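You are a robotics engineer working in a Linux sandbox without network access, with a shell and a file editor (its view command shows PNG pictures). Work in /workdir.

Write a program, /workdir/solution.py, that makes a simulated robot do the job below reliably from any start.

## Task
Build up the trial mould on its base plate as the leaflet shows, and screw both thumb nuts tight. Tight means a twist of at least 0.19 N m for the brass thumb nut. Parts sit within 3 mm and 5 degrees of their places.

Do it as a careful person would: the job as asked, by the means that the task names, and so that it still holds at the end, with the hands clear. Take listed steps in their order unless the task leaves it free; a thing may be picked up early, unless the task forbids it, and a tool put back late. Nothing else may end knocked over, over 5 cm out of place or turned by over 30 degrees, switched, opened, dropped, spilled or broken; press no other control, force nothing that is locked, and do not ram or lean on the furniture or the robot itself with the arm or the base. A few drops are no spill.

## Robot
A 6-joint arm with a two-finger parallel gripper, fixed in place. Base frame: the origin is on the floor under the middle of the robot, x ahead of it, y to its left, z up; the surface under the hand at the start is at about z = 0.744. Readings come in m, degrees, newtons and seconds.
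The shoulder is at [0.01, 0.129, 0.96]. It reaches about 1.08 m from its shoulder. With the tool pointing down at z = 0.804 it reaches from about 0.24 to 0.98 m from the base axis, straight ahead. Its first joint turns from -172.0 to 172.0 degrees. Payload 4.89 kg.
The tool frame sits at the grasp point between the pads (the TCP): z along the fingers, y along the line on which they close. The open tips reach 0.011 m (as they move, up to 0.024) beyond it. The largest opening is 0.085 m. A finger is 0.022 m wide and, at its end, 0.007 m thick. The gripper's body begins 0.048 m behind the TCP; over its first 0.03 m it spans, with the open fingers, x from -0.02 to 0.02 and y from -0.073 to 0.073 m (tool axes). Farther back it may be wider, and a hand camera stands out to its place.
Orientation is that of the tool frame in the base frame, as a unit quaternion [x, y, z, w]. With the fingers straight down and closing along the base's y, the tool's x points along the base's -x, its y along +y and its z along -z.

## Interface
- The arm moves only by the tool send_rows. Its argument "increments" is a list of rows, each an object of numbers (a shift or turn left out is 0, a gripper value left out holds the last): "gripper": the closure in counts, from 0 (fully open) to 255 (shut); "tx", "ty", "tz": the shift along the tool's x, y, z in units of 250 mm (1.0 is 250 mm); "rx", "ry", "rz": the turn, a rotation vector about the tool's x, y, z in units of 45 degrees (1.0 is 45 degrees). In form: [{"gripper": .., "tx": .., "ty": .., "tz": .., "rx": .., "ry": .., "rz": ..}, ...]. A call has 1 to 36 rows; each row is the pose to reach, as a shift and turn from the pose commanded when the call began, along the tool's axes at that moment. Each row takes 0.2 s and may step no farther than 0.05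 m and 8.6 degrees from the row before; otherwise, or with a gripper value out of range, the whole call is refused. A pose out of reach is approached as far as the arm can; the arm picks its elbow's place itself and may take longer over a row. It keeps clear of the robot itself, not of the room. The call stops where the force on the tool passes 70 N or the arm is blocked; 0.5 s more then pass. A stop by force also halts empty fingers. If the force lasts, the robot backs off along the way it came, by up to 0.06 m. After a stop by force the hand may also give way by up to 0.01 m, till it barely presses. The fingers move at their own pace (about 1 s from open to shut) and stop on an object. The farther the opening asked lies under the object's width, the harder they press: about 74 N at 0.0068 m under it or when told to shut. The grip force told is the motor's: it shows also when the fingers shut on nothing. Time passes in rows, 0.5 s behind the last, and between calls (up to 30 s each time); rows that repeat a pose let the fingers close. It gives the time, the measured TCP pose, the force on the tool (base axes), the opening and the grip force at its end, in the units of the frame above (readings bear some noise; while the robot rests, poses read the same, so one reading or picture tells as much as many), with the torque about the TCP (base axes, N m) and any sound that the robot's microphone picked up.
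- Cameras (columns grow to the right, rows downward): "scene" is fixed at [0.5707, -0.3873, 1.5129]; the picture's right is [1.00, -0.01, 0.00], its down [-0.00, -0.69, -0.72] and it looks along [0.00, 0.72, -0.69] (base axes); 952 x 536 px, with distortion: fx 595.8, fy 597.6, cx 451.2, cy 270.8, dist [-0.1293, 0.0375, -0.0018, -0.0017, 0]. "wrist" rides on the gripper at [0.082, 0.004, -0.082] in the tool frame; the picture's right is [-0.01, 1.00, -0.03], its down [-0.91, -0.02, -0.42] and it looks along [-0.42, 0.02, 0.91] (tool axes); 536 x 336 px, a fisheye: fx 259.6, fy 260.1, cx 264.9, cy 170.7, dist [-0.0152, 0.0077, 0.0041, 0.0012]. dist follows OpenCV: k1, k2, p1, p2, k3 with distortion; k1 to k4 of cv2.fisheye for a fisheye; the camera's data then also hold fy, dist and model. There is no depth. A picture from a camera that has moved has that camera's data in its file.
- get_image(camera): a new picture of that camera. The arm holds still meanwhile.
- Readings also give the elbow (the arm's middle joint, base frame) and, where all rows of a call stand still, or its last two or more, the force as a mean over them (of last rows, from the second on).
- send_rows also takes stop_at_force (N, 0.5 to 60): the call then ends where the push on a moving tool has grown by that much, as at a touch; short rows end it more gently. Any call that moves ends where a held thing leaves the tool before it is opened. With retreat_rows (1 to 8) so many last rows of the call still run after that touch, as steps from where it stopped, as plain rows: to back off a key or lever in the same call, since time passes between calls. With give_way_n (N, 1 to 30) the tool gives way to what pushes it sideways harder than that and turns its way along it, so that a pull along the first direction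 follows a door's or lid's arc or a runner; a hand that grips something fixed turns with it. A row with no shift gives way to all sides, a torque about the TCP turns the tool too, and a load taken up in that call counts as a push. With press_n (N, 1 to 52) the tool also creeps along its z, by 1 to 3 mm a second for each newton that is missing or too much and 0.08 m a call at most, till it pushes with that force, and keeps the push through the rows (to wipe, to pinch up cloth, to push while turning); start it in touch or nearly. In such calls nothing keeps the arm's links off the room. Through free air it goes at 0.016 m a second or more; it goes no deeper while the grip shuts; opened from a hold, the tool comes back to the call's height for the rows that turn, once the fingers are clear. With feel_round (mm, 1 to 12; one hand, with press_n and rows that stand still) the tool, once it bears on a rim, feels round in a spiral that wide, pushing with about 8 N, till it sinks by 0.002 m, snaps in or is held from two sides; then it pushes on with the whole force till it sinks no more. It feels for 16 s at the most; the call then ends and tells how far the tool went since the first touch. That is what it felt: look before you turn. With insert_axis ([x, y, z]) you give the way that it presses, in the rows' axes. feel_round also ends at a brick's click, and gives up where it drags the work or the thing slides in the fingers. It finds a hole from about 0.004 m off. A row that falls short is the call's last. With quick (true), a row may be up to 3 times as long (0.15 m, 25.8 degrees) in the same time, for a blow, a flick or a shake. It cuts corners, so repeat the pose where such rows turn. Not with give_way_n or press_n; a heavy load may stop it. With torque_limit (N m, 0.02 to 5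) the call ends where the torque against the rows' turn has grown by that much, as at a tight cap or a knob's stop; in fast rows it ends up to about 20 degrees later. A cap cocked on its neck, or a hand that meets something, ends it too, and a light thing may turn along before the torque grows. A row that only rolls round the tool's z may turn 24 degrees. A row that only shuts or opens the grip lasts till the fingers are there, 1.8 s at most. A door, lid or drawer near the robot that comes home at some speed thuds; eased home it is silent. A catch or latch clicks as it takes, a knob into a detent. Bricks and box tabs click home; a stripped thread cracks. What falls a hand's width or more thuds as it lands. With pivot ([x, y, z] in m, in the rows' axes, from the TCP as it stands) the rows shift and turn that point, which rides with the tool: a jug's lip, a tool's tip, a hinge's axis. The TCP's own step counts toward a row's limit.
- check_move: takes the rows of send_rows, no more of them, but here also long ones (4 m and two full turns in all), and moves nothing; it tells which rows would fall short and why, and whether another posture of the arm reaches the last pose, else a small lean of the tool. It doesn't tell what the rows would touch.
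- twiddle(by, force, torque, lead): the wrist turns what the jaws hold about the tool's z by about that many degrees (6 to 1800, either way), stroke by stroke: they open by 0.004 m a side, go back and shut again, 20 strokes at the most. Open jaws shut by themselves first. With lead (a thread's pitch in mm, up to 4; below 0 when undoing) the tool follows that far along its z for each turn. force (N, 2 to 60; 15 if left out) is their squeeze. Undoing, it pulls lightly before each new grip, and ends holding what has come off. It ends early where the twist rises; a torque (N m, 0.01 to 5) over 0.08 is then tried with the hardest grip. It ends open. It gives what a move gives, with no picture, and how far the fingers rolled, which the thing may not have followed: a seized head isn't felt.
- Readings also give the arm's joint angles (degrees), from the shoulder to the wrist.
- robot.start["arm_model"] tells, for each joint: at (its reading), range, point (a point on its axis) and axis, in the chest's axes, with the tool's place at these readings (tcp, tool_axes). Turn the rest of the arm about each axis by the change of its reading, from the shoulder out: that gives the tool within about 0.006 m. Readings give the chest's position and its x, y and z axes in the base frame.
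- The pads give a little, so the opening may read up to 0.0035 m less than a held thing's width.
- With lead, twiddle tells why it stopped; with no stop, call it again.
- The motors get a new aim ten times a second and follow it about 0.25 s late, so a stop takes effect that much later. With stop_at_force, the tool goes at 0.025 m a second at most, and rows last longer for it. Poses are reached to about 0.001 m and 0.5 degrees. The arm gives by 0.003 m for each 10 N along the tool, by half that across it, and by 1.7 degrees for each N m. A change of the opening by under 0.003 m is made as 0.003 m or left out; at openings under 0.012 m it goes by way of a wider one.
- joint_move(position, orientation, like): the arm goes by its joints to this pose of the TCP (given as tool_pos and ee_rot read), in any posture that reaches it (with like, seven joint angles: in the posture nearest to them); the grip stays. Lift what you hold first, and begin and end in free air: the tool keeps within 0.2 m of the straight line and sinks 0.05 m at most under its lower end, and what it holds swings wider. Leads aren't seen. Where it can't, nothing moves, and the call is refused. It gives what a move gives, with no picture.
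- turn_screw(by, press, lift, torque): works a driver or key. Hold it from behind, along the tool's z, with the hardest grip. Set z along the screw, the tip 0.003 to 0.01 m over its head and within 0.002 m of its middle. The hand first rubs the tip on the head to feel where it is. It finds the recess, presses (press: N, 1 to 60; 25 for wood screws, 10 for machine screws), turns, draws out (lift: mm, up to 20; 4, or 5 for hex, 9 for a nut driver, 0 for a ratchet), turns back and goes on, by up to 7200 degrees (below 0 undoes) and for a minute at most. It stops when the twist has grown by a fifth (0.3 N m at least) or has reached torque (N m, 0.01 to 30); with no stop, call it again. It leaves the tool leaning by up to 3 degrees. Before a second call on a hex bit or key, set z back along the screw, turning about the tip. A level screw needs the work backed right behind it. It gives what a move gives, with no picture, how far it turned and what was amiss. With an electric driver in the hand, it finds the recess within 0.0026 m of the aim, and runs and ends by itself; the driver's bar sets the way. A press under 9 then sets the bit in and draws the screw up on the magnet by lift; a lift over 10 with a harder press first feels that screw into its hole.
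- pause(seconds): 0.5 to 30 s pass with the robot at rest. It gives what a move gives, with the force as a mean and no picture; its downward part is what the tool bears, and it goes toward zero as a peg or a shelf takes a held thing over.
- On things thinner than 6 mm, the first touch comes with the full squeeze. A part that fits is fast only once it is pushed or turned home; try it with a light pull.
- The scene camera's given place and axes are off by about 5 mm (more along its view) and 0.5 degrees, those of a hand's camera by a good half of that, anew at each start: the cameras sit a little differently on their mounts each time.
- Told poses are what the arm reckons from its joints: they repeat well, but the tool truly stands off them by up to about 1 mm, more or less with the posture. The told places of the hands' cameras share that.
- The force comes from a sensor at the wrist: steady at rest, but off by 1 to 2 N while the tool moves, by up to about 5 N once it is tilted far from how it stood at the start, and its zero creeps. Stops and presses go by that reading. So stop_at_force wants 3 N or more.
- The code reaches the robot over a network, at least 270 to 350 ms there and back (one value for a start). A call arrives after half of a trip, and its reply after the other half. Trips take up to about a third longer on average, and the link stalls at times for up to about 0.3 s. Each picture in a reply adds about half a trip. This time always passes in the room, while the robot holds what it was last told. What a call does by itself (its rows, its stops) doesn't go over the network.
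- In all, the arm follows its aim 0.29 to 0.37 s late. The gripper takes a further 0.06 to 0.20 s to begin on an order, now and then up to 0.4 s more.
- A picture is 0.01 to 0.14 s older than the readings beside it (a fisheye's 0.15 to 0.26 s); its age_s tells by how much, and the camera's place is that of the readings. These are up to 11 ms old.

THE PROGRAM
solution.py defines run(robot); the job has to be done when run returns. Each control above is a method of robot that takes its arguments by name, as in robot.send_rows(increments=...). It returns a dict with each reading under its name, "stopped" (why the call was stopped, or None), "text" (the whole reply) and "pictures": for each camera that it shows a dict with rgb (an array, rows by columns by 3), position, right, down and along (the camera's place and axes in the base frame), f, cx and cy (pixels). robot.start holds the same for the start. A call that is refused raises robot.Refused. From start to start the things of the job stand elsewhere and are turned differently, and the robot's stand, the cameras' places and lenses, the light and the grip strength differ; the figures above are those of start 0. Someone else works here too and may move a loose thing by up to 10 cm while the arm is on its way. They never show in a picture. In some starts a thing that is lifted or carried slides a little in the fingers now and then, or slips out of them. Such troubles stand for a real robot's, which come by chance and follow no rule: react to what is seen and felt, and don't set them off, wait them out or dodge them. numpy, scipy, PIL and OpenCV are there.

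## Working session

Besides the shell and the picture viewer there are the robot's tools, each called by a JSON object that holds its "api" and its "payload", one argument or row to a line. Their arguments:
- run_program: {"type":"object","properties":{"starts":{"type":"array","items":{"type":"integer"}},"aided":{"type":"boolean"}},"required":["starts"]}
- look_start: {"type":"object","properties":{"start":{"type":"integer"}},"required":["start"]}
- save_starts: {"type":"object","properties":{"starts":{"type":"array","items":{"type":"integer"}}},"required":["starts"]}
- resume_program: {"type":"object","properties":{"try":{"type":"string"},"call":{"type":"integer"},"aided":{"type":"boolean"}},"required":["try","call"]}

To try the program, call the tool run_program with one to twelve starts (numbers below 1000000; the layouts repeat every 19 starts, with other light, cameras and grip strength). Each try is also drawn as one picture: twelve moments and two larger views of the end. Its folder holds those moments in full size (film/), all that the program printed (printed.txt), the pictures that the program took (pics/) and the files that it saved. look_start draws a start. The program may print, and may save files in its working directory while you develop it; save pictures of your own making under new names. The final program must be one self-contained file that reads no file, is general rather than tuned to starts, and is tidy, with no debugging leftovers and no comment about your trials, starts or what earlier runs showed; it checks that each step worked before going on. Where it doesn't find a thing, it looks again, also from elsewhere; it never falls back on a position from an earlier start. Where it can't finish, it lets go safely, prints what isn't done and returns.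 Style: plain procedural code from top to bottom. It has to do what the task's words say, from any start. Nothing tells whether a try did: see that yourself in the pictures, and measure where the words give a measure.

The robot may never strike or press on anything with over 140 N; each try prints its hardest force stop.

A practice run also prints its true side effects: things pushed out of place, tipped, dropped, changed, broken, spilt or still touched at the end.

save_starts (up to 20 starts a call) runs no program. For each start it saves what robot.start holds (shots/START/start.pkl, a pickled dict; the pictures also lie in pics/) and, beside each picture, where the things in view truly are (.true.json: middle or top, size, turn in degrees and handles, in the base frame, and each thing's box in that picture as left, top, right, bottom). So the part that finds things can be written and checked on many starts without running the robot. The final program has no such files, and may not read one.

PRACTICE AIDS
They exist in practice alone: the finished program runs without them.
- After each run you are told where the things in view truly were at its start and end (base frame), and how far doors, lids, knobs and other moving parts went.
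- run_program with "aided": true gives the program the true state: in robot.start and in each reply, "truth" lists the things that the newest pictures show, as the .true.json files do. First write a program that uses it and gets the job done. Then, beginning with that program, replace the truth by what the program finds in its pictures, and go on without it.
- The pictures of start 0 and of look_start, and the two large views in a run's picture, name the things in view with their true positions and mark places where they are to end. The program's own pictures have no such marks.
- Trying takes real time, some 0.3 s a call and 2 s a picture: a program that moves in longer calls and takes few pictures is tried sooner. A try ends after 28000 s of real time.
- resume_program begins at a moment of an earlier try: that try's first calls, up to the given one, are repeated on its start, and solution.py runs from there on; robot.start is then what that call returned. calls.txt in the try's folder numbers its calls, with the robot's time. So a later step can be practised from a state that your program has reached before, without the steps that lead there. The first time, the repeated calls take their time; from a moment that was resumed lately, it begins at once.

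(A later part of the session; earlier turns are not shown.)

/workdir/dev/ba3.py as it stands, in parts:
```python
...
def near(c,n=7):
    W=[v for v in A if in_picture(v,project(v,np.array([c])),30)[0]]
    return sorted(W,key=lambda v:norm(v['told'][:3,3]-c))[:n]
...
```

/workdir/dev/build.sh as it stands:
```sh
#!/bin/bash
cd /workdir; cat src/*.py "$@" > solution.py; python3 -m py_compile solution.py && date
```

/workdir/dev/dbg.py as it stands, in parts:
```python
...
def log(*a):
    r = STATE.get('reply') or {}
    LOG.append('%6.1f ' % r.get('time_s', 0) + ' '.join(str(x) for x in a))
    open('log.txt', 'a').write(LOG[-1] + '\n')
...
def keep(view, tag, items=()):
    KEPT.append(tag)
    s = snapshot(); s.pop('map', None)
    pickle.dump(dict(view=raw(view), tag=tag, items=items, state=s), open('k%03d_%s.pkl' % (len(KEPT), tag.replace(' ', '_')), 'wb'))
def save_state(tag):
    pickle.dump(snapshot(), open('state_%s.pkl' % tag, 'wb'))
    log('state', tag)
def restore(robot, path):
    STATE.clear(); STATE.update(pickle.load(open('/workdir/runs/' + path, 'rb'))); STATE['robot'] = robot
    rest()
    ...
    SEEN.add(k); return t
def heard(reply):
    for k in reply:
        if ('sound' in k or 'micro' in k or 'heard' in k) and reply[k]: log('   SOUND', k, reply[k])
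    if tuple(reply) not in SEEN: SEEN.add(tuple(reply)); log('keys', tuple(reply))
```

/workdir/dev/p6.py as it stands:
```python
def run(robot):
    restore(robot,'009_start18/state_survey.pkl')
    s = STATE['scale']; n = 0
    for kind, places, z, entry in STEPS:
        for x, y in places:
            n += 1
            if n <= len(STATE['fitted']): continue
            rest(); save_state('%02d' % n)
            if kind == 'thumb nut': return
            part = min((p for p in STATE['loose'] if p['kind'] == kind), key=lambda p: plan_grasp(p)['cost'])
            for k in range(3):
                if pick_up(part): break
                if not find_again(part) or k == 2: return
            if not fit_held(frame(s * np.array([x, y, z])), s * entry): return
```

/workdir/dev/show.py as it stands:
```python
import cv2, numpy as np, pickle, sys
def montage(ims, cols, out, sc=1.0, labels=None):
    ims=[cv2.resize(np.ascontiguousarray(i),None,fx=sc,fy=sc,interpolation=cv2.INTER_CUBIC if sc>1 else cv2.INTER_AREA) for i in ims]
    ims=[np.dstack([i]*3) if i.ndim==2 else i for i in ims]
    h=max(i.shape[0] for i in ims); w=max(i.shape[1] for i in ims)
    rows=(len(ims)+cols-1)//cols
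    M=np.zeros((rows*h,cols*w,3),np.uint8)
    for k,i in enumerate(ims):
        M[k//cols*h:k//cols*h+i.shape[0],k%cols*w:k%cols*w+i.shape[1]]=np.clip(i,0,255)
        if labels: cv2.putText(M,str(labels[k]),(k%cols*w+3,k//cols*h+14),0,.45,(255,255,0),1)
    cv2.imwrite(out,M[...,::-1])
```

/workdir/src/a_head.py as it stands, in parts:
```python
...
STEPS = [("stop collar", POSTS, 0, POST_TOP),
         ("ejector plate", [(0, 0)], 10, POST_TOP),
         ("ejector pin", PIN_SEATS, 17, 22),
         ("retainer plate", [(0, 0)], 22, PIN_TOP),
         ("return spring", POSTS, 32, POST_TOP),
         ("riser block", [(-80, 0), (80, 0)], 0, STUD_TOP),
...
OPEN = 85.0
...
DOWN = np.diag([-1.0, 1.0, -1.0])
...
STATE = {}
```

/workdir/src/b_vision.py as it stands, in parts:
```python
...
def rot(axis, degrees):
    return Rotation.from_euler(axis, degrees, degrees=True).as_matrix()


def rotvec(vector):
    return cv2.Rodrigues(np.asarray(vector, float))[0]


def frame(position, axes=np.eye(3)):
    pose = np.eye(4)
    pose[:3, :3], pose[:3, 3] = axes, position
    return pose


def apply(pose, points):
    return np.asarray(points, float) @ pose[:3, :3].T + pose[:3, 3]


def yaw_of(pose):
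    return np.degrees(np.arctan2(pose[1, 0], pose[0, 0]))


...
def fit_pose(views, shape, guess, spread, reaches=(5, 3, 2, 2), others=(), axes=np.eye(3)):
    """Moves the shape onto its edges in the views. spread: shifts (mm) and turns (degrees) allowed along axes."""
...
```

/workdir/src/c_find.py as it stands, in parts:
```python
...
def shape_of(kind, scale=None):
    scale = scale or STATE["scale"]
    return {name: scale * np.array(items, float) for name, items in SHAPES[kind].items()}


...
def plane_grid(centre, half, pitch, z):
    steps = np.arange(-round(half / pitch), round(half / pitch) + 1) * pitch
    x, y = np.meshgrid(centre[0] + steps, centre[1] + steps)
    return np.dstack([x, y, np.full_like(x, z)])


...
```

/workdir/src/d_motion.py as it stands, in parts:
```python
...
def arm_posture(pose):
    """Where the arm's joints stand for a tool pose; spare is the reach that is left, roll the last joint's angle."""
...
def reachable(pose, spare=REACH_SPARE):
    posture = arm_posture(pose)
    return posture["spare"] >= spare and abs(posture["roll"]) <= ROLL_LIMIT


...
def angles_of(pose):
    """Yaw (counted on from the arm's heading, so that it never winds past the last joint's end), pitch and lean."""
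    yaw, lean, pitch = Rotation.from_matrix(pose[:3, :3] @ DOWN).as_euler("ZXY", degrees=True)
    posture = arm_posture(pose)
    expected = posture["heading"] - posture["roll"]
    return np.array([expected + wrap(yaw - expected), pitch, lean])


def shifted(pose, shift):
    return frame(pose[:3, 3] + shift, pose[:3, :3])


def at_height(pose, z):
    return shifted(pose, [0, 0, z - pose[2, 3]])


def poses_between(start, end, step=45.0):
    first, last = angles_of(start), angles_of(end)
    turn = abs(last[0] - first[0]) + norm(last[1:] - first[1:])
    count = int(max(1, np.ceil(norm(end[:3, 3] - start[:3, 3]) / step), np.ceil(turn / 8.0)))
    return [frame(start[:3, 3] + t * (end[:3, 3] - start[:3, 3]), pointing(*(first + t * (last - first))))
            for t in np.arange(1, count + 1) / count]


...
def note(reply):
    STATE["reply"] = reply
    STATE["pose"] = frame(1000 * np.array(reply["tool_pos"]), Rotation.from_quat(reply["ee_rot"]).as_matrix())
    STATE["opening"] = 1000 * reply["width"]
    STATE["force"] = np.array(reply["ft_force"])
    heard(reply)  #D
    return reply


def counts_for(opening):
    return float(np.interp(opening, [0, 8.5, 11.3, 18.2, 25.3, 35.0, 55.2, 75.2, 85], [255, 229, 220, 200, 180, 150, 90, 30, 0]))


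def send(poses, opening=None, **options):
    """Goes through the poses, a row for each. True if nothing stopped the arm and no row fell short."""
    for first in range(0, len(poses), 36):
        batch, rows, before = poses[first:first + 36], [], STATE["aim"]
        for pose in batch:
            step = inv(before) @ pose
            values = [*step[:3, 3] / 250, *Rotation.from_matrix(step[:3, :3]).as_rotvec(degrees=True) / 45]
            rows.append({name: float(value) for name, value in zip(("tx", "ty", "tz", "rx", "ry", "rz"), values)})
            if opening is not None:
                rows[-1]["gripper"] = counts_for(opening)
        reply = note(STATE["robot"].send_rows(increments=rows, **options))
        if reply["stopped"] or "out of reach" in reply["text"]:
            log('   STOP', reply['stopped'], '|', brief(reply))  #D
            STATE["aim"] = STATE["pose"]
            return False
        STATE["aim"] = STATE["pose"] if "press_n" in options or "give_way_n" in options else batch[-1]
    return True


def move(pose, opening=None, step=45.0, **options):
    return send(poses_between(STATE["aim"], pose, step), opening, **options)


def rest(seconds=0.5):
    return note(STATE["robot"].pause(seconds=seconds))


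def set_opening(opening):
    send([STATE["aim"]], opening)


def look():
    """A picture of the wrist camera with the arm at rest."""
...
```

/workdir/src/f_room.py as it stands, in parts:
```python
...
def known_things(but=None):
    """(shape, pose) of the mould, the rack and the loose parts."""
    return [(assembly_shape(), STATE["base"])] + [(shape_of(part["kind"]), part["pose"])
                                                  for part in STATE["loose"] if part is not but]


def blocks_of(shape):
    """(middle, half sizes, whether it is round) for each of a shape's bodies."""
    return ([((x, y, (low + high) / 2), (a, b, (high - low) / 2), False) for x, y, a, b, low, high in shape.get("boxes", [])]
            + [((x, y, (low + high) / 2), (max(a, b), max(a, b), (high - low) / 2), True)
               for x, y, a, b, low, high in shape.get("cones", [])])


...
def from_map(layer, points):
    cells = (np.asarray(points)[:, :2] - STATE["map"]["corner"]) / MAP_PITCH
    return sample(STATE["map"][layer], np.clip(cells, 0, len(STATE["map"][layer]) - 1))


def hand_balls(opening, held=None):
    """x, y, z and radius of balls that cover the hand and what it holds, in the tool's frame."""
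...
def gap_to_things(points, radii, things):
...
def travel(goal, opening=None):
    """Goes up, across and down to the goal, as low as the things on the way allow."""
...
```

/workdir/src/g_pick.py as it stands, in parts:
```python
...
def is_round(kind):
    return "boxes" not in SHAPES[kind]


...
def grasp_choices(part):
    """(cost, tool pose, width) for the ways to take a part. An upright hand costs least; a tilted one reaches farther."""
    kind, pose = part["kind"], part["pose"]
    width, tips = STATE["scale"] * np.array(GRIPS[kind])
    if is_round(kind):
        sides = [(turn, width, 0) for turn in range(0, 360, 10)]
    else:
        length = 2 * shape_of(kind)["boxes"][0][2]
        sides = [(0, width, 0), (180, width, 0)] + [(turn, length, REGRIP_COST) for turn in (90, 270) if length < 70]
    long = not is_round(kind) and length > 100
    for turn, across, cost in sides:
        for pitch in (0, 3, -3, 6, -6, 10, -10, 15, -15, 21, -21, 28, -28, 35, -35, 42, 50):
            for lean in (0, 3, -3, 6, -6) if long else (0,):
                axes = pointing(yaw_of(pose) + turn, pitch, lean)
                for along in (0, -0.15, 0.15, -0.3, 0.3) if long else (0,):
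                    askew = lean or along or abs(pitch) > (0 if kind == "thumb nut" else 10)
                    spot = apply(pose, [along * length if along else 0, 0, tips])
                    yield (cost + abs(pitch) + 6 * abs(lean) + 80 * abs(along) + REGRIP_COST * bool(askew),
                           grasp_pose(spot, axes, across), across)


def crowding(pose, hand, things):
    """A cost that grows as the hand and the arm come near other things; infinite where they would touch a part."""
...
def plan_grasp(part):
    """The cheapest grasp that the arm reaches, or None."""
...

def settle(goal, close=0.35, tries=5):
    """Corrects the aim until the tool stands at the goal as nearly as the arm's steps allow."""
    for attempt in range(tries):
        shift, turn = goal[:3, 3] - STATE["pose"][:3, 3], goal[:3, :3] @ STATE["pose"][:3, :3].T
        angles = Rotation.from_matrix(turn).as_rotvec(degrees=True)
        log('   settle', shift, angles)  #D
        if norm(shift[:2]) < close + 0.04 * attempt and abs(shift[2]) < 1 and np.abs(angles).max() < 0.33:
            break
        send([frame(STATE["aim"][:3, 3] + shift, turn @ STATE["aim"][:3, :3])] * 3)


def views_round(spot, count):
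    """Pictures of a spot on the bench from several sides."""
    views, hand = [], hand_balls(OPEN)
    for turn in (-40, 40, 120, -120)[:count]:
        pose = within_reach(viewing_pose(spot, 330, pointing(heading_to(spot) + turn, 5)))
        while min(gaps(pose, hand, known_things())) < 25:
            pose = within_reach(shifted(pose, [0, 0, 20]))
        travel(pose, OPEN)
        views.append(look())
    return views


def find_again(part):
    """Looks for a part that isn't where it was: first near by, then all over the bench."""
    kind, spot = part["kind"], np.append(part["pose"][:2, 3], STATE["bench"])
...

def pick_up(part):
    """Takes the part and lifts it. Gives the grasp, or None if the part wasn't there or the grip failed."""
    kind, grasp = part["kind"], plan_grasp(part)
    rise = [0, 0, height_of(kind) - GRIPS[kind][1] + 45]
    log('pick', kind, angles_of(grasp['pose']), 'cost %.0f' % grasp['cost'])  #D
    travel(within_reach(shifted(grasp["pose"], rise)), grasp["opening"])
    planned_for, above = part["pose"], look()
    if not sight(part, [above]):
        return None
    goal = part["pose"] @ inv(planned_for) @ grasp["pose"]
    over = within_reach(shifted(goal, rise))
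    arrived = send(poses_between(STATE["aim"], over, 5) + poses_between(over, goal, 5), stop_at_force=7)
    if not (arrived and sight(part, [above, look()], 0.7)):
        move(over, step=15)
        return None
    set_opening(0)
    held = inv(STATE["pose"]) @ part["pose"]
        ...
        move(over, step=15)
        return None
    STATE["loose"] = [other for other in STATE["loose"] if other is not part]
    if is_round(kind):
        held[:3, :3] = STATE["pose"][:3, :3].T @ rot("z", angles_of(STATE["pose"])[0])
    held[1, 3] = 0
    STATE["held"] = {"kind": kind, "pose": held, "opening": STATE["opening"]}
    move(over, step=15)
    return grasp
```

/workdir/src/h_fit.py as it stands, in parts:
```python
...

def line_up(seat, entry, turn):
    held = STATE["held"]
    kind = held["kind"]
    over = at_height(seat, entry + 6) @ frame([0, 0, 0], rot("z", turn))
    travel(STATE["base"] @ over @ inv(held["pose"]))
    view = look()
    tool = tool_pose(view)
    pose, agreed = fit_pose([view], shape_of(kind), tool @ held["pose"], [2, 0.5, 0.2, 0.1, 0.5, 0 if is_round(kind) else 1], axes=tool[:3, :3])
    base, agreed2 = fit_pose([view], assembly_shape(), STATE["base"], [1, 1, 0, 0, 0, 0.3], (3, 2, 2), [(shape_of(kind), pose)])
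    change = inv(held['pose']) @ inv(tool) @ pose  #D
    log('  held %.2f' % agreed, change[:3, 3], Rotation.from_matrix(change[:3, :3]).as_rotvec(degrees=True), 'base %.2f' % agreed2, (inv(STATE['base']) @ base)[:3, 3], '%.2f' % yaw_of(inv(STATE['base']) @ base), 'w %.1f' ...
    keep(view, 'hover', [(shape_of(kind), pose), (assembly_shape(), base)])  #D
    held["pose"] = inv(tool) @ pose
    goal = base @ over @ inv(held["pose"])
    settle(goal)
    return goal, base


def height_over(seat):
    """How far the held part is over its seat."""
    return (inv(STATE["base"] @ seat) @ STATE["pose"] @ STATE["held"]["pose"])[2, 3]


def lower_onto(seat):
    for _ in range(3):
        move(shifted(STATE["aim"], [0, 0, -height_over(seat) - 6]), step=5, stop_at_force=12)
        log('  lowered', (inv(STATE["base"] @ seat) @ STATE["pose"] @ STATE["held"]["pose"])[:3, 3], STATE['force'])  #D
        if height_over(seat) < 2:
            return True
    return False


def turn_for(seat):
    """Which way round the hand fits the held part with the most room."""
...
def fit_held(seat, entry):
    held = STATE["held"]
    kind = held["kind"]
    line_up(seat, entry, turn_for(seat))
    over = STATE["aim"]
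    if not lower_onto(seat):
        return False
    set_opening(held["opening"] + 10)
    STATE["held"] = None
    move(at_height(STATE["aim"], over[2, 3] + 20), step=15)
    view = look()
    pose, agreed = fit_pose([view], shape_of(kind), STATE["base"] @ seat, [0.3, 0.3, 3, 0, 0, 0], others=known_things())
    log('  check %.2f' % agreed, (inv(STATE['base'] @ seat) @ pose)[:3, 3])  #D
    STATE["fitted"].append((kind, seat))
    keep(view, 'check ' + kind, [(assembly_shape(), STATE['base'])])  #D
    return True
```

```bash
cd /workdir && grep -A7 "541.1   held" runs/011_start18/log.txt | cut -c1-100; cat > dev/t8.py <<'EOF'
from hdr import *
P=[];A=[]
for f in sorted(glob.glob('../runs/01[01]_*/k*.pkl')):
    s=pickle.load(open(f,'rb'))['state']; P.append(s['pose']); A.append(s['aim'])
P=np.array(P);A=np.array(A);print(len(P))
def per(x,q): 
    z=np.exp(2j*np.pi*x/q).mean(0); return np.abs(z)
for L in (0,50,100,130,145,160,200,242): print(L,per(P[:,:3,3]-L*P[:,:3,2],1))
R=Rotation.from_matrix(P[:,:3,:3])
print('rotvec',per(R.as_rotvec(degrees=True),.5))
for o in('xyz','zyx','XYZ','ZYX','ZXY'): print(o,per(R.as_euler(o,degrees=True),.5))
for p,a in list(zip(P,A))[:14]: print(p[:3,3],a[:3,3],Rotation.from_matrix(p[:3,:3]).as_rotvec(degrees=True),Rotation.from_matrix(a[:3,:3]).as_rotvec(degrees=True))
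EOF
cd dev; python3 t8.py
```

```text
 541.1   held 0.81 [ 0.42  0.14 -0.03] [-0.06 -0.47  0.39] base 0.73 [-0.32  0.32 -0.  ] 0.02 w 57.3
 541.1    settle [ 0.69 -0.73  0.37] [ 0.21  0.24 -0.75]
 543.1    settle [ 0.19  0.47 -0.03] [0.26 0.25 0.23]
 544.7    settle [-0.11  0.57  0.07] [-0.23 -0.06  0.32]
 546.3    settle [ 0.39 -0.33 -0.43] [-0.2  -0.08 -0.14]
 547.9    settle [-1.11  0.07  0.37] [ 0.29  0.23 -0.24]
 551.1    STOP stopped in row 4: the force on the tool changed by as much as was asked; the commande
 551.1   lowered [-1.13  1.13 96.72] [0.2 0.8 0.8]
51
0 [0.08 0.17 0.25]
50 [0.09 0.06 0.22]
100 [0.11 0.16 0.19]
130 [0.25 0.01 0.23]
145 [0.26 0.01 0.2 ]
160 [0.25 0.05 0.19]
200 [0.11 0.09 0.22]
242 [0.25 0.16 0.22]
rotvec [0.05 0.34 0.06]
xyz [0.06 0.16 0.15]
zyx [0.16 0.15 0.11]
XYZ [0.11 0.15 0.16]
ZYX [0.15 0.16 0.06]
ZXY [0.15 0.06 0.16]
[704.1 268.2 819.5] [704.09 268.26 819.04] [ -75.95 -163.06   -0.18] [ 76.07 163.14   0.  ]
[703.4 267.6 766.2] [703.39 268.1  765.93] [ -75.95 -163.06   -0.18] [ 76.07 163.14   0.  ]
[670.6 354.1 819.5] [670.91 354.17 819.04] [-115.65 -137.78    0.18] [115.7  137.89   0.  ]
[670.9 354.8 766.1] [671.   354.78 765.93] [-115.65 -137.78    0.18] [115.7  137.89   0.  ]
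[433.8 616.9 852.2] [433.98 616.61 851.93] [ -61.13 -169.18    0.54] [ -61.07 -169.18    0.25]
[433.5 616.5 851.6] [433.96 616.55 851.95] [ 60.77 169.19  -0.36] [ -61.06 -169.13    0.22]
[704.  268.4 819.3] [704.09 268.26 819.04] [ -76.1  -163.     -0.18] [ 76.07 163.14   0.  ]
[703.8 268.2 766.1] [703.49 268.12 765.93] [ -76.1  -163.     -0.18] [ 76.07 163.14   0.  ]
[671.3 354.3 819.4] [670.9  354.14 819.04] [115.65 137.78   0.18] [115.7  137.89   0.  ]
[671.1 354.8 766.1] [671.1  354.7  765.93] [115.65 137.78   0.18] [115.7  137.89   0.  ]
[433.8 616.7 852.5] [433.84 616.53 852.23] [ -61.15 -169.05   -0.36] [ 61.12 169.3    0.21]
[433.8 616.8 871.7] [434.1  616.9  872.23] [ -61.15 -169.05   -0.36] [ -61.15 -169.05   -0.36]
[574.1 244.8 820.4] [574.28 244.66 819.04] [ 75.44 162.92   0.  ] [ 76.07 163.14   0.  ]
[573.9 244.5 767. ] [574.   245.13 765.93] [ 75.44 162.92   0.  ] [ 76.07 163.14   0.  ]
```

```bash
cd /workdir/dev && cat >> t8.py <<'EOF'
print('----')
res=[]
for L in range(0,260,10):
    X=(P[:,:3,3]-L*P[:,:3,2])[:,:2]; X=X-X.mean(0)
    a=np.radians(np.arange(0,180,.004))
    p=per(X@np.array([np.cos(a),np.sin(a)]),1); res.append((p.max(),L,np.degrees(a[p.argmax()])))
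print(sorted(res)[-4:])
print('err std',(P[:,:3,3]-A[:,:3,3]).std(0))
EOF
python3 t8.py | sed -n '/----/,$p'; cd ..; cat > dev/p7.py <<'EOF'
def run(robot):
    restore(robot,'009_start18/state_survey.pkl')
    move(shifted(STATE['aim'],[0,0,110])); a0=STATE['aim']; out=[]
    def go(p,tag,n=3):
        send([p]*n); r=STATE['reply']; out.append((tag,p,STATE['pose'],r['joint angles']))
    for k in range(12): go(shifted(a0,[.25*k,0,0]),'x')
    for k in range(4): go(STATE['aim'],'same')
    for k in range(11,-1,-1): go(shifted(a0,[.25*k,0,0]),'xb')
    for k in range(10): go(frame(a0[:3,3],rot('z',.15*k)@a0[:3,:3]),'rz')
    for k in range(10): go(frame(a0[:3,3],rot('x',.15*k)@a0[:3,:3]),'rx')
    for k in range(6): go(shifted(a0,[0,0,3*k]),'z')
    pickle.dump((a0,out),open('q.pkl','wb'))
EOF
dev/build.sh dev/dbg.py dev/p7.py
```

```text
----
[(np.float64(0.4406189110795081), 140, np.float64(43.884)), (np.float64(0.44541910778555527), 230, np.float64(39.384)), (np.float64(0.447621323440577), 130, np.float64(6.184)), (np.float64(0.46304988475800046), 120, np.float64(6.188))]
err std [0.45 0.44 0.67]
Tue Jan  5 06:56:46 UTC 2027
```

{"api": "resume_program", "payload": {
  "try": "009_start18",
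  "call": 58
}}

```text
start 18: the program ran to its end; ended at 220 s after 56 calls; force stops 0; side effects: none; picture: runs/012_start18/film.png
truly, at the start (base frame, m): black ejector plate middle [0.31, 0.839, 0.746], turned -108.0 degrees; red retainer plate middle [0.252, 0.694, 0.745], turned 155.0 degrees; silver core plate middle [0.257, 0.543, 0.75], turned -43.0 degrees; ejector pin middle [0.679, 0.511, 0.787], turned -66.0 degrees; ejector pin middle [0.702, 0.487, 0.787], turned 47.0 degrees; ejector pin middle [0.725, 0.462, 0.787], turned -136.0 degrees; ejector pin middle [0.748, 0.438, 0.787], turned -153.0 degrees; brass stop collar middle [0.704, 0.268, 0.745], turned -112.0 degrees; blue return spring middle [0.553, 0.4, 0.753], turned -105.0 degrees; grey riser block middle [0.523, 0.701, 0.769], turned -120.0 degrees; copper core insert middle [0.439, 0.458, 0.75], turned -149.0 degrees; black leader pin middle [0.578, 0.312, 0.764], turned 153.0 degrees; brass stop collar middle [0.574, 0.245, 0.745], turned -100.0 degrees; blue return spring middle [0.532, 0.292, 0.753], turned -52.0 degrees; grey riser block middle [0.624, 0.599, 0.769], turned 179.0 degrees; copper core insert middle [0.597, 0.443, 0.75], turned 152.0 degrees
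truly, at the end (base frame, m): black ejector plate middle [0.31, 0.839, 0.746], turned -108.0 degrees; red retainer plate middle [0.252, 0.694, 0.745], turned 155.0 degrees; silver core plate middle [0.257, 0.543, 0.75], turned -43.0 degrees; ejector pin middle [0.679, 0.511, 0.787], turned -66.0 degrees; ejector pin middle [0.702, 0.487, 0.787], turned 47.0 degrees; ejector pin middle [0.725, 0.462, 0.787], turned -136.0 degrees; ejector pin middle [0.748, 0.438, 0.787], turned -153.0 degrees; brass stop collar middle [0.704, 0.268, 0.745], turned -112.0 degrees; blue return spring middle [0.553, 0.4, 0.753], turned -105.0 degrees; grey riser block middle [0.523, 0.701, 0.769], turned -120.0 degrees; copper core insert middle [0.439, 0.458, 0.75], turned -149.0 degrees; black leader pin middle [0.578, 0.312, 0.764], turned 153.0 degrees; brass stop collar middle [0.574, 0.245, 0.745], turned -100.0 degrees; blue return spring middle [0.532, 0.292, 0.753], turned -52.0 degrees; grey riser block middle [0.624, 0.599, 0.769], turned 179.0 degrees; copper core insert middle [0.597, 0.443, 0.75], turned 152.0 degrees
```

```bash
cd /workdir/dev && python3 -c "
from hdr import *
a0,out=pickle.load(open(sorted(glob.glob('../runs/*/q.pkl'))[-1],'rb')); print(a0[:3,3])
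rv=lambda p: Rotation.from_matrix(p[:3,:3]@a0[:3,:3].T).as_rotvec(degrees=True)
for t,a,p,j in out: print(t,'%.2f'%(norm(a[:3,3]-a0[:3,3])+norm(rv(a))),p[:3,3],rv(p))
"
```

```text
[474.06 584.   905.68]
x 0.00 [474.1 584.4 905.9] [0.04 0.11 0.05]
x 0.25 [474.1 584.4 905.9] [0.04 0.11 0.05]
x 0.50 [474.1 584.4 905.9] [0.04 0.11 0.05]
x 0.75 [475.3 584.3 905.8] [0.04 0.11 0.05]
x 1.00 [475.3 584.3 905.9] [0.04 0.11 0.05]
x 1.25 [475.3 584.3 905.9] [0.04 0.11 0.05]
x 1.50 [475.3 584.3 905.9] [0.04 0.11 0.05]
x 1.75 [476.1 584.7 906.1] [0.04 0.11 0.05]
x 2.00 [476.1 584.7 906.2] [0.04 0.11 0.05]
x 2.25 [476.1 584.7 906.2] [0.04 0.11 0.05]
x 2.50 [477.4 584.4 905.9] [0.04 0.11 0.05]
x 2.75 [477.4 584.4 906. ] [0.04 0.11 0.05]
same 2.75 [477.4 584.4 906. ] [0.04 0.11 0.05]
same 2.75 [477.4 584.4 906. ] [0.04 0.11 0.05]
same 2.75 [477.4 584.4 906. ] [0.04 0.11 0.05]
same 2.75 [477.4 584.4 906. ] [0.04 0.11 0.05]
xb 2.75 [477.4 584.4 906. ] [0.04 0.11 0.05]
xb 2.50 [477.4 584.4 906. ] [0.04 0.11 0.05]
xb 2.25 [477.4 584.4 906. ] [0.04 0.11 0.05]
xb 2.00 [476.4 584.7 906. ] [0.04 0.11 0.05]
xb 1.75 [476.4 584.7 906. ] [0.04 0.11 0.05]
xb 1.50 [476.4 584.7 906. ] [0.04 0.11 0.05]
xb 1.25 [475.3 584.2 906. ] [0.04 0.11 0.05]
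xb 1.00 [475.3 584.2 906. ] [0.04 0.11 0.05]
xb 0.75 [475.3 584.2 906. ] [0.04 0.11 0.05]
xb 0.50 [475.3 584.2 906. ] [0.04 0.11 0.05]
xb 0.25 [474.4 583.7 905.9] [0.04 0.11 0.05]
xb 0.00 [474.5 583.7 905.9] [0.04 0.11 0.05]
rz 0.00 [474.5 583.7 905.9] [0.04 0.11 0.05]
rz 0.15 [474.5 583.7 905.9] [0.04 0.11 0.05]
rz 0.30 [473.9 584.6 905.8] [0.04 0.11 0.52]
rz 0.45 [473.9 584.6 905.8] [0.04 0.11 0.52]
rz 0.60 [473.9 584.6 905.8] [0.04 0.11 0.52]
rz 0.75 [474.  584.6 905.8] [0.04 0.11 0.52]
rz 0.90 [473.9 584.6 905.8] [0.04 0.11 0.99]
rz 1.05 [473.9 584.6 905.8] [0.04 0.11 0.99]
rz 1.20 [473.9 584.6 905.8] [0.04 0.11 0.99]
rz 1.35 [473.9 584.6 905.8] [0.04 0.11 1.5 ]
rx 0.00 [473.9 584.6 905.8] [ 0.04  0.11 -0.06]
rx 0.15 [473.9 584.6 905.8] [ 0.04  0.11 -0.06]
rx 0.30 [473.9 584.6 905.8] [ 0.04  0.11 -0.06]
rx 0.45 [473.9 584.6 906.1] [ 0.58 -0.09 -0.06]
rx 0.60 [473.9 584.6 906. ] [ 0.58 -0.09 -0.06]
rx 0.75 [473.9 584.6 906. ] [ 0.58 -0.09 -0.06]
rx 0.90 [473.9 584.5 906.1] [ 1.06  0.23 -0.06]
rx 1.05 [473.9 584.5 906.1] [ 1.06  0.23 -0.06]
rx 1.20 [473.9 584.5 906.1] [ 1.06  0.23 -0.06]
rx 1.35 [473.7 584.2 905.9] [ 1.49  0.07 -0.1 ]
z 0.00 [473.7 584.5 905.9] [ 0.36 -0.01 -0.06]
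z 3.00 [474.2 583.8 908.7] [ 0.36 -0.01 -0.06]
z 6.00 [474.  583.9 911.7] [ 0.36 -0.01 -0.06]
z 9.00 [473.9 583.8 914.9] [ 0.36 -0.01 -0.06]
z 12.00 [473.9 583.8 917.6] [ 0.36 -0.01 -0.06]
z 15.00 [474.  583.9 920.9] [ 0.36 -0.01 -0.06]
```

```bash
cd /workdir
python3 - <<'EOF'
s=open('src/d_motion.py').read()
s=s.replace('''            STATE["aim"] = STATE["pose"]
            return False
''','''            STATE["aim"] = nearest_on([before] + batch) if "row's line" in reply["text"] else STATE["pose"]
            return False
''').replace('''def send(poses''','''def nearest_on(way):
    """The pose on a way that lies nearest to the tool."""
    fine = [way[0]] + [pose for a, b in zip(way, way[1:]) for pose in poses_between(a, b, 0.25)]
    return min(fine, key=lambda pose: norm(pose[:3, 3] - STATE["pose"][:3, 3]))


def send(poses''').replace('''def rest(seconds=0.5):
    return note(STATE["robot"].pause(seconds=seconds))
''','''def turn_between(start, end):
    return Rotation.from_matrix(end[:3, :3] @ start[:3, :3].T).as_rotvec(degrees=True)


def mend_aim():
    """A free arm comes to rest within half a step of its aim; what lies beyond that is an error in our record of it."""
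    aim = STATE["aim"]
    shift, turn = STATE["pose"][:3, 3] - aim[:3, 3], turn_between(aim, STATE["pose"])
    shift, turn = shift - np.clip(shift, -0.55, 0.55), turn - np.clip(turn, -0.38, 0.38)
    if norm(shift[:2]) > 0.25 or norm(turn) > .1: log('   mend', shift, turn)  #D
    STATE["aim"] = frame(aim[:3, 3] + shift, rotvec(np.radians(turn)) @ aim[:3, :3])


def rest(seconds=0.5):
    note(STATE["robot"].pause(seconds=seconds))
    mend_aim()
''')
open('src/d_motion.py','w').write(s)
s=open('src/g_pick.py').read()
a=s.index("def settle("); b=s.index("def views_round")
s=s[:a]+s[b:]
s=s.replace('''    if is_round(kind):
        held[:3, :3] = STATE["pose"][:3, :3].T @ rot("z", angles_of(STATE["pose"])[0])
    held[1, 3] = 0
    STATE["held"] = {"kind": kind, "pose": held,''','''    STATE["held"] = {"kind": kind, "pose": squared_up(kind, held),''')
s=s.replace('''def pick_up(part):''','''def squared_up(kind, held):
    """A part's pose in the hand once the pads have centred it and turned it to lie flat against them."""
    up = held[:3, 2] * [1, 0, 1] / norm(held[[0, 2], 2])
    square = np.column_stack([np.cross([0, 1, 0], up), [0, 1, 0], up])
    turn = 0 if is_round(kind) else 90 * round(yaw_of(square.T @ held[:3, :3]) / 90)
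    return frame(held[:3, 3] * [1, 0, 1], square @ rot("z", turn))


def pick_up(part):''')
open('src/g_pick.py','w').write(s)
s=open('src/h_fit.py').read()
s=s.replace('''def line_up(''','''def settle(place):
    """Brings the held part to the place. The arm stops a little differently each time, so it tries till it is near."""
    held = STATE["held"]
    marks = [(x, y, 0) for x, y, _, _ in shape_of(held["kind"]).get("holes", [(0, 0, 0, 0)])]
    goal, detour = place @ inv(held["pose"]), []
    for attempt in range(8):
        send(detour + poses_between(STATE["aim"], goal) + [goal] * 2)
        mend_aim()
        miss = apply(STATE["pose"] @ held["pose"], marks) - apply(place, marks)
        turn = turn_between(goal, STATE["pose"])
        log('   settle', miss.mean(0), turn, '%.2f' % norm(miss[:, :2], axis=1).max())  #D
        if norm(miss[:, :2], axis=1).max() < 0.4 + 0.04 * attempt:
            break
        goal = frame(place[:3, 3] - STATE["pose"][:3, :3] @ held["pose"][:3, 3], goal[:3, :3])
        askew = np.radians(abs(turn[2])) * norm(marks, axis=1).max() > 0.2
        detour = [frame(goal[:3, 3] + [2.5, 2.5, 0], rot("z", 1.5 * askew) @ goal[:3, :3])]


def line_up(''').replace('''    goal = base @ over @ inv(held["pose"])
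    settle(goal)
    return goal, base
''','''    settle(base @ over)
''').replace("[2, 0.5, 0.2, 0.1, 0.5, 0 if is_round(kind) else 1]","[2, 0.5, 0.2, 0.05, 0.3, 0 if is_round(kind) else 0.2]")
s=s.replace('''    for _ in range(3):
        move(shifted(STATE["aim"], [0, 0, -height_over''','''    for attempt in range(3):
        if attempt:
            send([STATE["aim"]] * 2, press_n=10, feel_round=3)
            log('  feel', brief(STATE['reply']), STATE['reply']['text'][-500:], (inv(STATE["base"] @ seat) @ STATE["pose"] @ STATE["held"]["pose"])[:3, 3], STATE['force'])  #D
        move(shifted(STATE["aim"], [0, 0, -height_over''')
open('src/h_fit.py','w').write(s)
s=open('dev/dbg.py').read()
a=s.index("def heard")
s=s[:a]+'''USUAL = ('stopped', 'text', 'time_s', 'tool_pos', 'ee_rot', 'ft_force', 'mean force', 'wrist_torque', 'width', 'finger_force', 'joint', 'elbow', 'chest', 'pictures')
def brief(reply): return ''
def heard(reply):
    t = ' '.join(l for l in reply['text'].split('\\n') if not l.startswith(USUAL))
    if t.strip(): log('   SAYS', t)
'''
open('dev/dbg.py','w').write(s)
s=open('src/d_motion.py').read()
s=s.replace("""            log('   STOP', reply['stopped'], '|', brief(reply))  #D""","""            if 'as much as was asked' not in str(reply['stopped']): log('   STOP', reply['stopped'])  #D""")
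open('src/d_motion.py','w').write(s)
EOF
cat > dev/R <<'EOF'
#!/bin/bash
# R run state devfile : builds a resume program and prints the call number
cd /workdir; sed -i "s#restore(robot,'[^']*')#restore(robot,'$1/state_$2.pkl')#" $3; dev/build.sh dev/dbg.py $3
t=$(grep "state $2\$" runs/$1/log.txt | tail -1 | awk '{print $1}'); grep " $t s" runs/$1/calls.txt
EOF
chmod +x dev/R; dev/R 011_start18 11 dev/p6.py
```

```text
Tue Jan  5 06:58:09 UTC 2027
263 518.5 s pause
```

{"api": "resume_program", "payload": {
  "try": "011_start18",
  "call": 263
}}

```text
start 18: the program ran to its end; ended at 725 s after 83 calls; force stops 0; side effects: tm pin0 is still touched; picture: runs/013_start18/film.png
truly, at the start (base frame, m): black ejector plate middle [0.31, 0.839, 0.746], turned -108.0 degrees; red retainer plate middle [0.252, 0.694, 0.745], turned 155.0 degrees; silver core plate middle [0.257, 0.543, 0.75], turned -43.0 degrees; ejector pin middle [0.679, 0.511, 0.787], turned -66.0 degrees; ejector pin middle [0.702, 0.487, 0.787], turned 47.0 degrees; ejector pin middle [0.725, 0.462, 0.787], turned -136.0 degrees; ejector pin middle [0.748, 0.438, 0.787], turned -153.0 degrees; brass stop collar middle [0.704, 0.268, 0.745], turned -112.0 degrees; blue return spring middle [0.553, 0.4, 0.753], turned -105.0 degrees; grey riser block middle [0.523, 0.701, 0.769], turned -120.0 degrees; copper core insert middle [0.439, 0.458, 0.75], turned -149.0 degrees; black leader pin middle [0.578, 0.312, 0.764], turned 153.0 degrees; brass stop collar middle [0.574, 0.245, 0.745], turned -100.0 degrees; blue return spring middle [0.532, 0.292, 0.753], turned -52.0 degrees; grey riser block middle [0.624, 0.599, 0.769], turned 179.0 degrees; copper core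 insert middle [0.597, 0.443, 0.75], turned 152.0 degrees
truly, at the end (base frame, m): red retainer plate middle [0.261, 0.714, 0.745], turned 156.0 degrees; silver core plate middle [0.474, 0.583, 0.824], turned -40.0 degrees; ejector pin middle [0.449, 0.588, 0.808], turned 16.0 degrees; ejector pin middle [0.484, 0.56, 0.808], turned 133.0 degrees; ejector pin middle [0.499, 0.578, 0.808], turned -52.0 degrees; ejector pin middle [0.464, 0.608, 0.808], turned -76.0 degrees; blue return spring middle [0.514, 0.551, 0.79], turned 33.0 degrees; grey riser block middle [0.413, 0.634, 0.785], turned 140.0 degrees; copper core insert middle [0.439, 0.458, 0.75], turned -149.0 degrees; black leader pin middle [0.578, 0.312, 0.764], turned 153.0 degrees; grey riser block middle [0.535, 0.533, 0.785], turned -40.0 degrees; copper core insert middle [0.591, 0.442, 0.75], turned 160.0 degrees; black leader pin middle [0.662, 0.418, 0.764], turned 154.0 degrees; brass thumb nut middle [0.709, 0.389, 0.748], turned -59.0 degrees; brass thumb nut middle [0.52, 0.357, 0.748], turned 74.0 degrees; leaflet middle [0.655, 0.797, 0.863], turned -38.0 degrees
```

```bash
/workdir/dev/L XXX 600
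```

```text
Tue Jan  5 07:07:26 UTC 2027
runs/013_start18
 520.2    mend [ -0.35   0.25 -13.74] [0.   0.   0.09]
 521.5 state 11
 521.5 pick riser block [ 60.7 -10.    0. ] cost 33
 527.4    mend [-0.65  0.3   0.  ] [ 0.   -0.07  0.  ]
 527.4   sight riser block [522.81 700.52 740.31] [ 0.24 -0.37  0.  ] agree 0.63
 532.8    mend [0.   0.47 0.  ] [ 0.   -0.07  0.  ]
 532.8   sight riser block [522.99 701.42 738.93] [ 0.18  0.9  -1.38] agree 0.75
 535.3   in tool [10.27  0.31 65.79] width 57.6 of 57.3 [-0.4  0.9  0.6]
 543.5   held 0.79 [0.4  0.21 0.02] [ 0.02 -0.26 -0.06] base 0.68 [-0.15 -0.07 -0.  ] -0.00 w 57.3
 545.6    settle [ 0.31  0.02 -0.52] [ 0.06 -0.17 -0.02] 0.31
 548.1   lowered [ 0.59  0.45 77.19] [-0.1  0.5  1.1]
 558.5    SAYS the tool went since the first touch: [0.0013, -0.0004, -0.0779]
 558.5   feel   0.8215]
ee_rot: [0.328, 0.941, -0.029, 0.074]
ft_force: [-1.0, 0.7, 6.5]
mean force: [-1.54, 1.76, 1.75]
wrist_torque: [-0.23, 0.17, -0.06]
width: 0.0573
finger_force: 88.7
joint angles: [53.3, 43.1, 0.0, 79.0, 121.5, 99.1, 91.8]
elbow: [0.2281, 0.237, 1.2698]
joints allow a turn about the tool's z of: [80.0, -260.0]
the tool went since the first touch: [0.0013, -0.0004, -0.0779]
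chest position: [0.0001, -0.0, 0.9598]
chest axes: [[1.0, 0.0, 0.0001], [0.0, 1.0, 0.0001], [-0.0001, -0.0001, 1.0]] [ 0.57  0.05 -0.34] [-1.   0.7  6.5]
 560.1   lowered [ 0.67  0.11 -0.44] [-1.2  0.5  1.1]
 565.9    mend [ 0.   -0.55 -0.17] [0. 0. 0.]
 565.9   check 0.80 [ 0.26  0.   -0.55]
 567.7 state 12
 567.7 pick riser block [-0.94  0.    0.  ] cost 44
 572.7   sight riser block [623.92 598.69 740.31] [-0.32  0.15  0.  ] agree 0.69
 578.1   sight riser block [624.62 598.79 738.9 ] [ 0.69  0.11 -1.42] agree 0.73
 581.0   in tool [-0.65 -0.45 64.8 ] width 57.3 of 57.3 [0.6 0.9 0.9]
 590.3   held 0.82 [ 0.38  0.07 -0.04] [-0.01 -0.14  0.03] base 0.64 [-0.37  0.21 -0.  ] -0.12 w 57.3
 592.4    settle [ 0.36 -0.31 -0.55] [0.37 0.05 0.08] 0.50
 594.1    settle [ 0.06 -0.01 -0.55] [0.37 0.05 0.08] 0.08
 596.6   lowered [-0.3   0.19 77.95] [0.3 0.1 1.7]
 605.3    SAYS the tool went since the first touch: [-0.001, -0.0001, -0.0782]
 605.3    STOP stopped in row 2: it sank and bears again, or is held from two sides; the commanded pose is now the measured one
 605.3   feel  .66]
wrist_torque: [0.01, 0.1, -0.02]
width: 0.0573
finger_force: 88.5
joint angles: [37.5, 40.7, 0.0, 83.6, 124.2, 90.0, -102.7]
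elbow: [0.2759, 0.1739, 1.282]
joints allow a turn about the tool's z of: [270.0, -70.0]
the tool went since the first touch: [-0.001, -0.0001, -0.0782]
chest position: [0.0002, 0.0001, 0.9598]
chest axes: [[1.0, 0.0, 0.0], [0.0, 1.0, 0.0], [0.0, 0.0, 1.0]]
stopped in row 2: it sank and bears again, or is held from two sides; the commanded pose is now the measured one [-0.67 -0.45 -0.35] [0.9 0.2 0.6]
 607.0   lowered [-0.65 -0.17 -0.35] [1.  0.5 0.2]
 612.4   check 0.78 [-0.25  0.08  0.29]
 614.2 state 13
 614.2 pick core plate [-42.63   0.     0.  ] cost 0
 623.0   sight core plate [257.1  542.93 740.31] [-0.08 -0.38  0.  ] agree 0.81
 628.7   sight core plate [257.26 542.97 739.96] [ 0.16  0.04 -0.35] agree 0.83
 631.1   in tool [-0.49  0.32 23.24] width 57.3 of 57.5 [-0.2 -0.7  4.9]
 638.1   held 0.77 [-0.04 -0.1  -0.14] [ 0.   -0.21  0.03] base 0.00 [ 0. -0.  0.] -0.00 w 57.3
 640.4    settle [ 0.25  0.24 -0.27] [ 0.15  0.3  -0.26] 0.72
 642.1    settle [ 0.3  -0.07 -0.06] [0.11 0.19 0.1 ] 0.41
 644.6   lowered [ 0.8   0.73 18.44] [ 0.1  1.1 -1.7]
 648.4    SAYS the tool went since the first touch: [-0.0003, -0.0004, -0.0178]
 648.4    STOP stopped in row 2: it sank and bears again, or is held from two sides; the commanded pose is now the measured one
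 648.4   feel  t_torque: [-0.03, 0.11, -0.02]
width: 0.0573
finger_force: 89.7
joint angles: [43.8, 39.5, 0.0, 82.6, 122.1, 89.8, 83.6]
elbow: [0.2501, 0.1921, 1.2878]
joints allow a turn about the tool's z of: [90.0, -250.0]
the tool went since the first touch: [-0.0003, -0.0004, -0.0178]
chest position: [0.0002, 0.0002, 0.9598]
chest axes: [[1.0, 0.0, 0.0], [0.0, 1.0, -0.0001], [0.0, 0.0001, 1.0]]
stopped in row 2: it sank and bears again, or is held from two sides; the commanded pose is now the measured one [-0.    0.07  0.42] [ 1.2  0.2 -2.7]
 649.9   lowered [0.09 0.28 0.42] [ 0.1  0.6 -1. ]
 654.6   check 0.80 [-0.09  0.33  0.24]
 656.4 state 14
 656.4 pick core insert [-27.75   0.     0.  ] cost 0
 661.2   sight core insert [596.77 443.2  740.31] [ 0.2  -0.21  0.  ] agree 0.82
 666.3   sight core insert [597.16 443.08 739.45] [ 0.39 -0.11 -0.86] agree 0.85
 669.2   in tool [-0.03 -0.02 35.15] width 43.5 of 43.6 [0.7 1.1 0.7]
 670.8    STOP stopped in row 4: the held thing left the tool; the commanded pose is now the measured one
 678.8   held 0.18 [-0.35  0.09 -0.01] [-0.   -0.02 -0.  ] base 0.62 [-0.2   0.02 -0.  ] -0.08 w 0.0
 680.9    settle [0.34 0.4  0.08] [-0.29 -0.    0.16] 0.53
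 682.7    settle [0.14 0.6  0.28] [-0.29 -0.    0.16] 0.63
 684.5    settle [-0.16  0.3   0.08] [-0.29 -0.    0.16] 0.37
 687.0   lowered [-0.6   0.85  3.6 ] [0.4 0.7 1.3]
 704.5    SAYS the tool went since the first touch: [-0.0007, -0.0012, -0.0001]
 704.5   feel  , 0.5975, 0.8624]
ee_rot: [0.938, -0.346, -0.002, -0.003]
ft_force: [3.7, 3.3, 7.8]
mean force: [0.2, 0.84, 8.46]
wrist_torque: [-0.02, -0.05, 0.02]
width: 0.0
finger_force: 71.8
joint angles: [45.6, 37.9, 0.0, 81.4, 119.6, 89.7, -93.9]
elbow: [0.238, 0.1911, 1.2949]
joints allow a turn about the tool's z of: [270.0, -80.0]
the tool went since the first touch: [-0.0007, -0.0012, -0.0001]
chest position: [0.0002, -0.0, 0.9598]
chest axes: [[1.0, 0.0, 0.0], [0.0, 1.0, 0.0001], [0.0, -0.0001, 1.0]] [-0.48 -0.37  3.61] [3.7 3.3 7.8]
 706.0   lowered [-1.21 -0.34  3.51] [2.  2.4 1.7]
 723.6    SAYS the tool went since the first touch: [-0.0014, -0.0024, 0.0]
 723.6   feel  5953, 0.8624]
ee_rot: [0.941, -0.337, -0.002, -0.002]
ft_force: [0.3, 4.2, 8.7]
mean force: [0.96, 2.07, 8.59]
wrist_torque: [-0.17, 0.06, -0.02]
width: 0.0
finger_force: 71.9
joint angles: [45.6, 37.6, 0.0, 81.8, 119.5, 89.7, -95.0]
elbow: [0.237, 0.1901, 1.2969]
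joints allow a turn about the tool's z of: [270.0, -80.0]
the tool went since the first touch: [-0.0014, -0.0024, 0.0]
chest position: [0.0001, -0.0, 0.9598]
chest axes: [[1.0, 0.0, 0.0001], [0.0, 1.0, 0.0001], [-0.0001, -0.0001, 1.0]] [-0.51 -3.35  3.6 ] [0.3 4.2 8.7]
 725.0   lowered [-0.76 -3.78  4.  ] [1.  1.2 2.7]
```

```bash
cd /workdir
python3 - <<'EOF'
s=open('src/d_motion.py').read()
s=s.replace('''    heard(reply)  #D
''','''    heard(reply)  #D
    held = STATE["held"]
    if held and ("left the tool" in str(reply.get("stopped")) or STATE["opening"] < held["opening"] - 4):
        log('DROPPED', held['kind'], (STATE["pose"] @ held["pose"])[:3, 3] - [0, 0, STATE['bench']], STATE['opening'])  #D
        STATE["loose"].append({"kind": held["kind"], "pose": at_height(STATE["pose"] @ held["pose"], STATE["bench"]), "lost": True})
        STATE["held"] = None
''')
open('src/d_motion.py','w').write(s)

s=open('src/g_pick.py').read()
s+='''def let_go(play=10):
    held, STATE["held"] = STATE["held"], None
    set_opening(min(OPEN, held["opening"] + play))


def plan_set_down():
    """A place on the bench for the held part, with room for the hand now and for an upright hand afterward."""
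    held, things = STATE["held"], known_things()
    size = max(norm(half[:2]) for _, half, _ in blocks_of(shape_of(held["kind"])))
    spots = plane_grid(STATE["base"][:2, 3], 480, 20, STATE["bench"]).reshape(-1, 3)
    spots = spots[(from_map("edge", spots) > size + 40) & (from_map("clutter", spots) > size + 30)]
    choices = []
    for spot in spots:
        room = gap_to_things(spot[None] + [0, 0, 5], np.array([size]), things)
        if room > 12 and arm_posture(frame(spot, DOWN))["spare"] > 40:
            cost = norm(spot - STATE["pose"][:3, 3]) / 20 + max(0, 40 - room) + max(0, 140 - from_map("clutter", [spot])[0]) / 4
            choices.append((cost, spot))
    hand, best = hand_balls(held["opening"] + 10), (np.inf, None)
    for cost, spot in sorted(choices, key=lambda choice: choice[0])[:80]:
        for yaw in range(0, 360, 20) if cost < best[0] else ():
            place = frame(spot, rot("z", yaw))
            pose = place @ inv(held["pose"])
            if reachable(shifted(pose, [0, 0, 50])):
                winding = abs(arm_posture(pose)["roll"] - arm_posture(STATE["pose"])["roll"])
                best = min(best, (cost + winding / 40 + crowding(pose, hand, things), place), key=lambda choice: choice[0])
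    return best[1]


def set_down():
    """Stands the held part on the bench and lets it go."""
    held, place = STATE["held"], plan_set_down()
    goal = place @ inv(held["pose"])
    log('set down', place[:3, 3], angles_of(goal))  #D
    travel(shifted(goal, [0, 0, 12]))
    if STATE["held"]:
        move(shifted(goal, [0, 0, -8]), step=2, stop_at_force=4)
    if STATE["held"]:
        log('  down at', (STATE['pose'] @ held['pose'])[:3, 3] - place[:3, 3])  #D
        let_go()
        STATE["loose"].append({"kind": held["kind"], "pose": place})
        move(shifted(goal, [0, 0, 45]), step=10)


def take(kind):
    """Gets a part of that kind into the hand, held so that it can be fitted."""
    for _ in range(8):
        parts = [part for part in STATE["loose"] if part["kind"] == kind]
        for part in parts:
            if part.get("lost"):
                part["lost"] = not find_again(part)
        plans = [(plan_grasp(part), part) for part in parts if not part.get("lost")]
        plans = [plan for plan in plans if plan[0]]
        if not plans:
            return False
        grasp, part = min(plans, key=lambda plan: plan[0]["cost"])
        part["lost"] = not pick_up(part, grasp)
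        if STATE["held"] and grasp["regrip"]:
            set_down()
        if STATE["held"]:
            return True
    return False


'''
s=s.replace('''def pick_up(part):
    """Takes the part and lifts it. Gives the grasp, or None if the part wasn't there or the grip failed."""
    kind, grasp = part["kind"], plan_grasp(part)
''','''def pick_up(part, grasp):
    """Takes the part and lifts it. False if the part wasn't there or the grip failed."""
    kind = part["kind"]
''')
a=s.index("def pick_up"); b=s.index("def let_go")
s=s[:a]+s[a:b].replace("return None","return False").replace("return grasp","return True")+s[b:]
s=s.replace('''        views.append(look())
    return views


def find_again''','''        views.append(look())
        keep(views[-1], 'round')  #D
    return views


def find_again''')
open('src/g_pick.py','w').write(s)

s=open('src/h_fit.py').read()
s=s.replace("""    travel(STATE["base"] @ over @ inv(held["pose"]))
    view = look()
""","""    travel(STATE["base"] @ over @ inv(held["pose"]))
    view = look()
    if not STATE["held"]:
        return
""").replace("""    if not lower_onto(seat):""","""    if not STATE["held"] or not lower_onto(seat):""")
s=s.replace("brief(STATE['reply']), STATE['reply']['text'][-500:], ","")
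open('src/h_fit.py','w').write(s)
EOF
cat > dev/p6.py <<'EOF'
def nut(seat, entry):
    robot = STATE['robot']; held = STATE['held']
    line_up(seat, entry, turn_for(seat))
    if not STATE['held']: return False
    def where(t): log(t, (inv(STATE["base"] @ seat) @ STATE["pose"] @ held["pose"])[:3, 3], angles_of(STATE['pose']), STATE['force'], STATE['reply']['wrist_torque'], STATE['opening'], STATE['reply']['stopped'])
    def see():
        v = look(); pose, agreed = fit_pose([v], shape_of('thumb nut'), at_height(STATE["base"] @ seat, (STATE["pose"] @ held["pose"])[2,3]), [0.3, 0.3, 3, 0, 0, 0], others=known_things())
        log('  nut seen %.2f' % agreed, (inv(STATE['base'] @ seat) @ pose)[:3, 3]); keep(v, 'nut', [(shape_of('thumb nut'), pose)])
    move(shifted(STATE["aim"], [0, 0, -height_over(seat) - 3]), step=2, stop_at_force=6); where('nut down')
    rest(); save_state('nut%d' % len(STATE['fitted']))
    STATE['held'] = None
    for k in range(5):
        r = note(robot.twiddle(by=1800, lead=1.25, torque=0.3, force=20)); STATE['aim'] = STATE['pose']; where('twiddled'); see()
        if r['stopped']: break
    set_opening(40); move(shifted(STATE['aim'], [0,0,40]))
    STATE['fitted'].append(('thumb nut', seat))
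    return True
def run(robot):
    restore(robot,'011_start18/state_11.pkl')
    s = STATE['scale']; n = 0
    for kind, places, z, entry in STEPS:
        for x, y in places:
            n += 1
            if n <= len(STATE['fitted']): continue
            for k in range(3):
                if not take(kind): return
                if (nut if kind == 'thumb nut' else fit_held)(frame(s * np.array([x, y, z])), s * entry): break
                if STATE['held']: return
EOF
dev/build.sh dev/dbg.py dev/p6.py
```

```text
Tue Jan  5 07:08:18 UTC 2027
```

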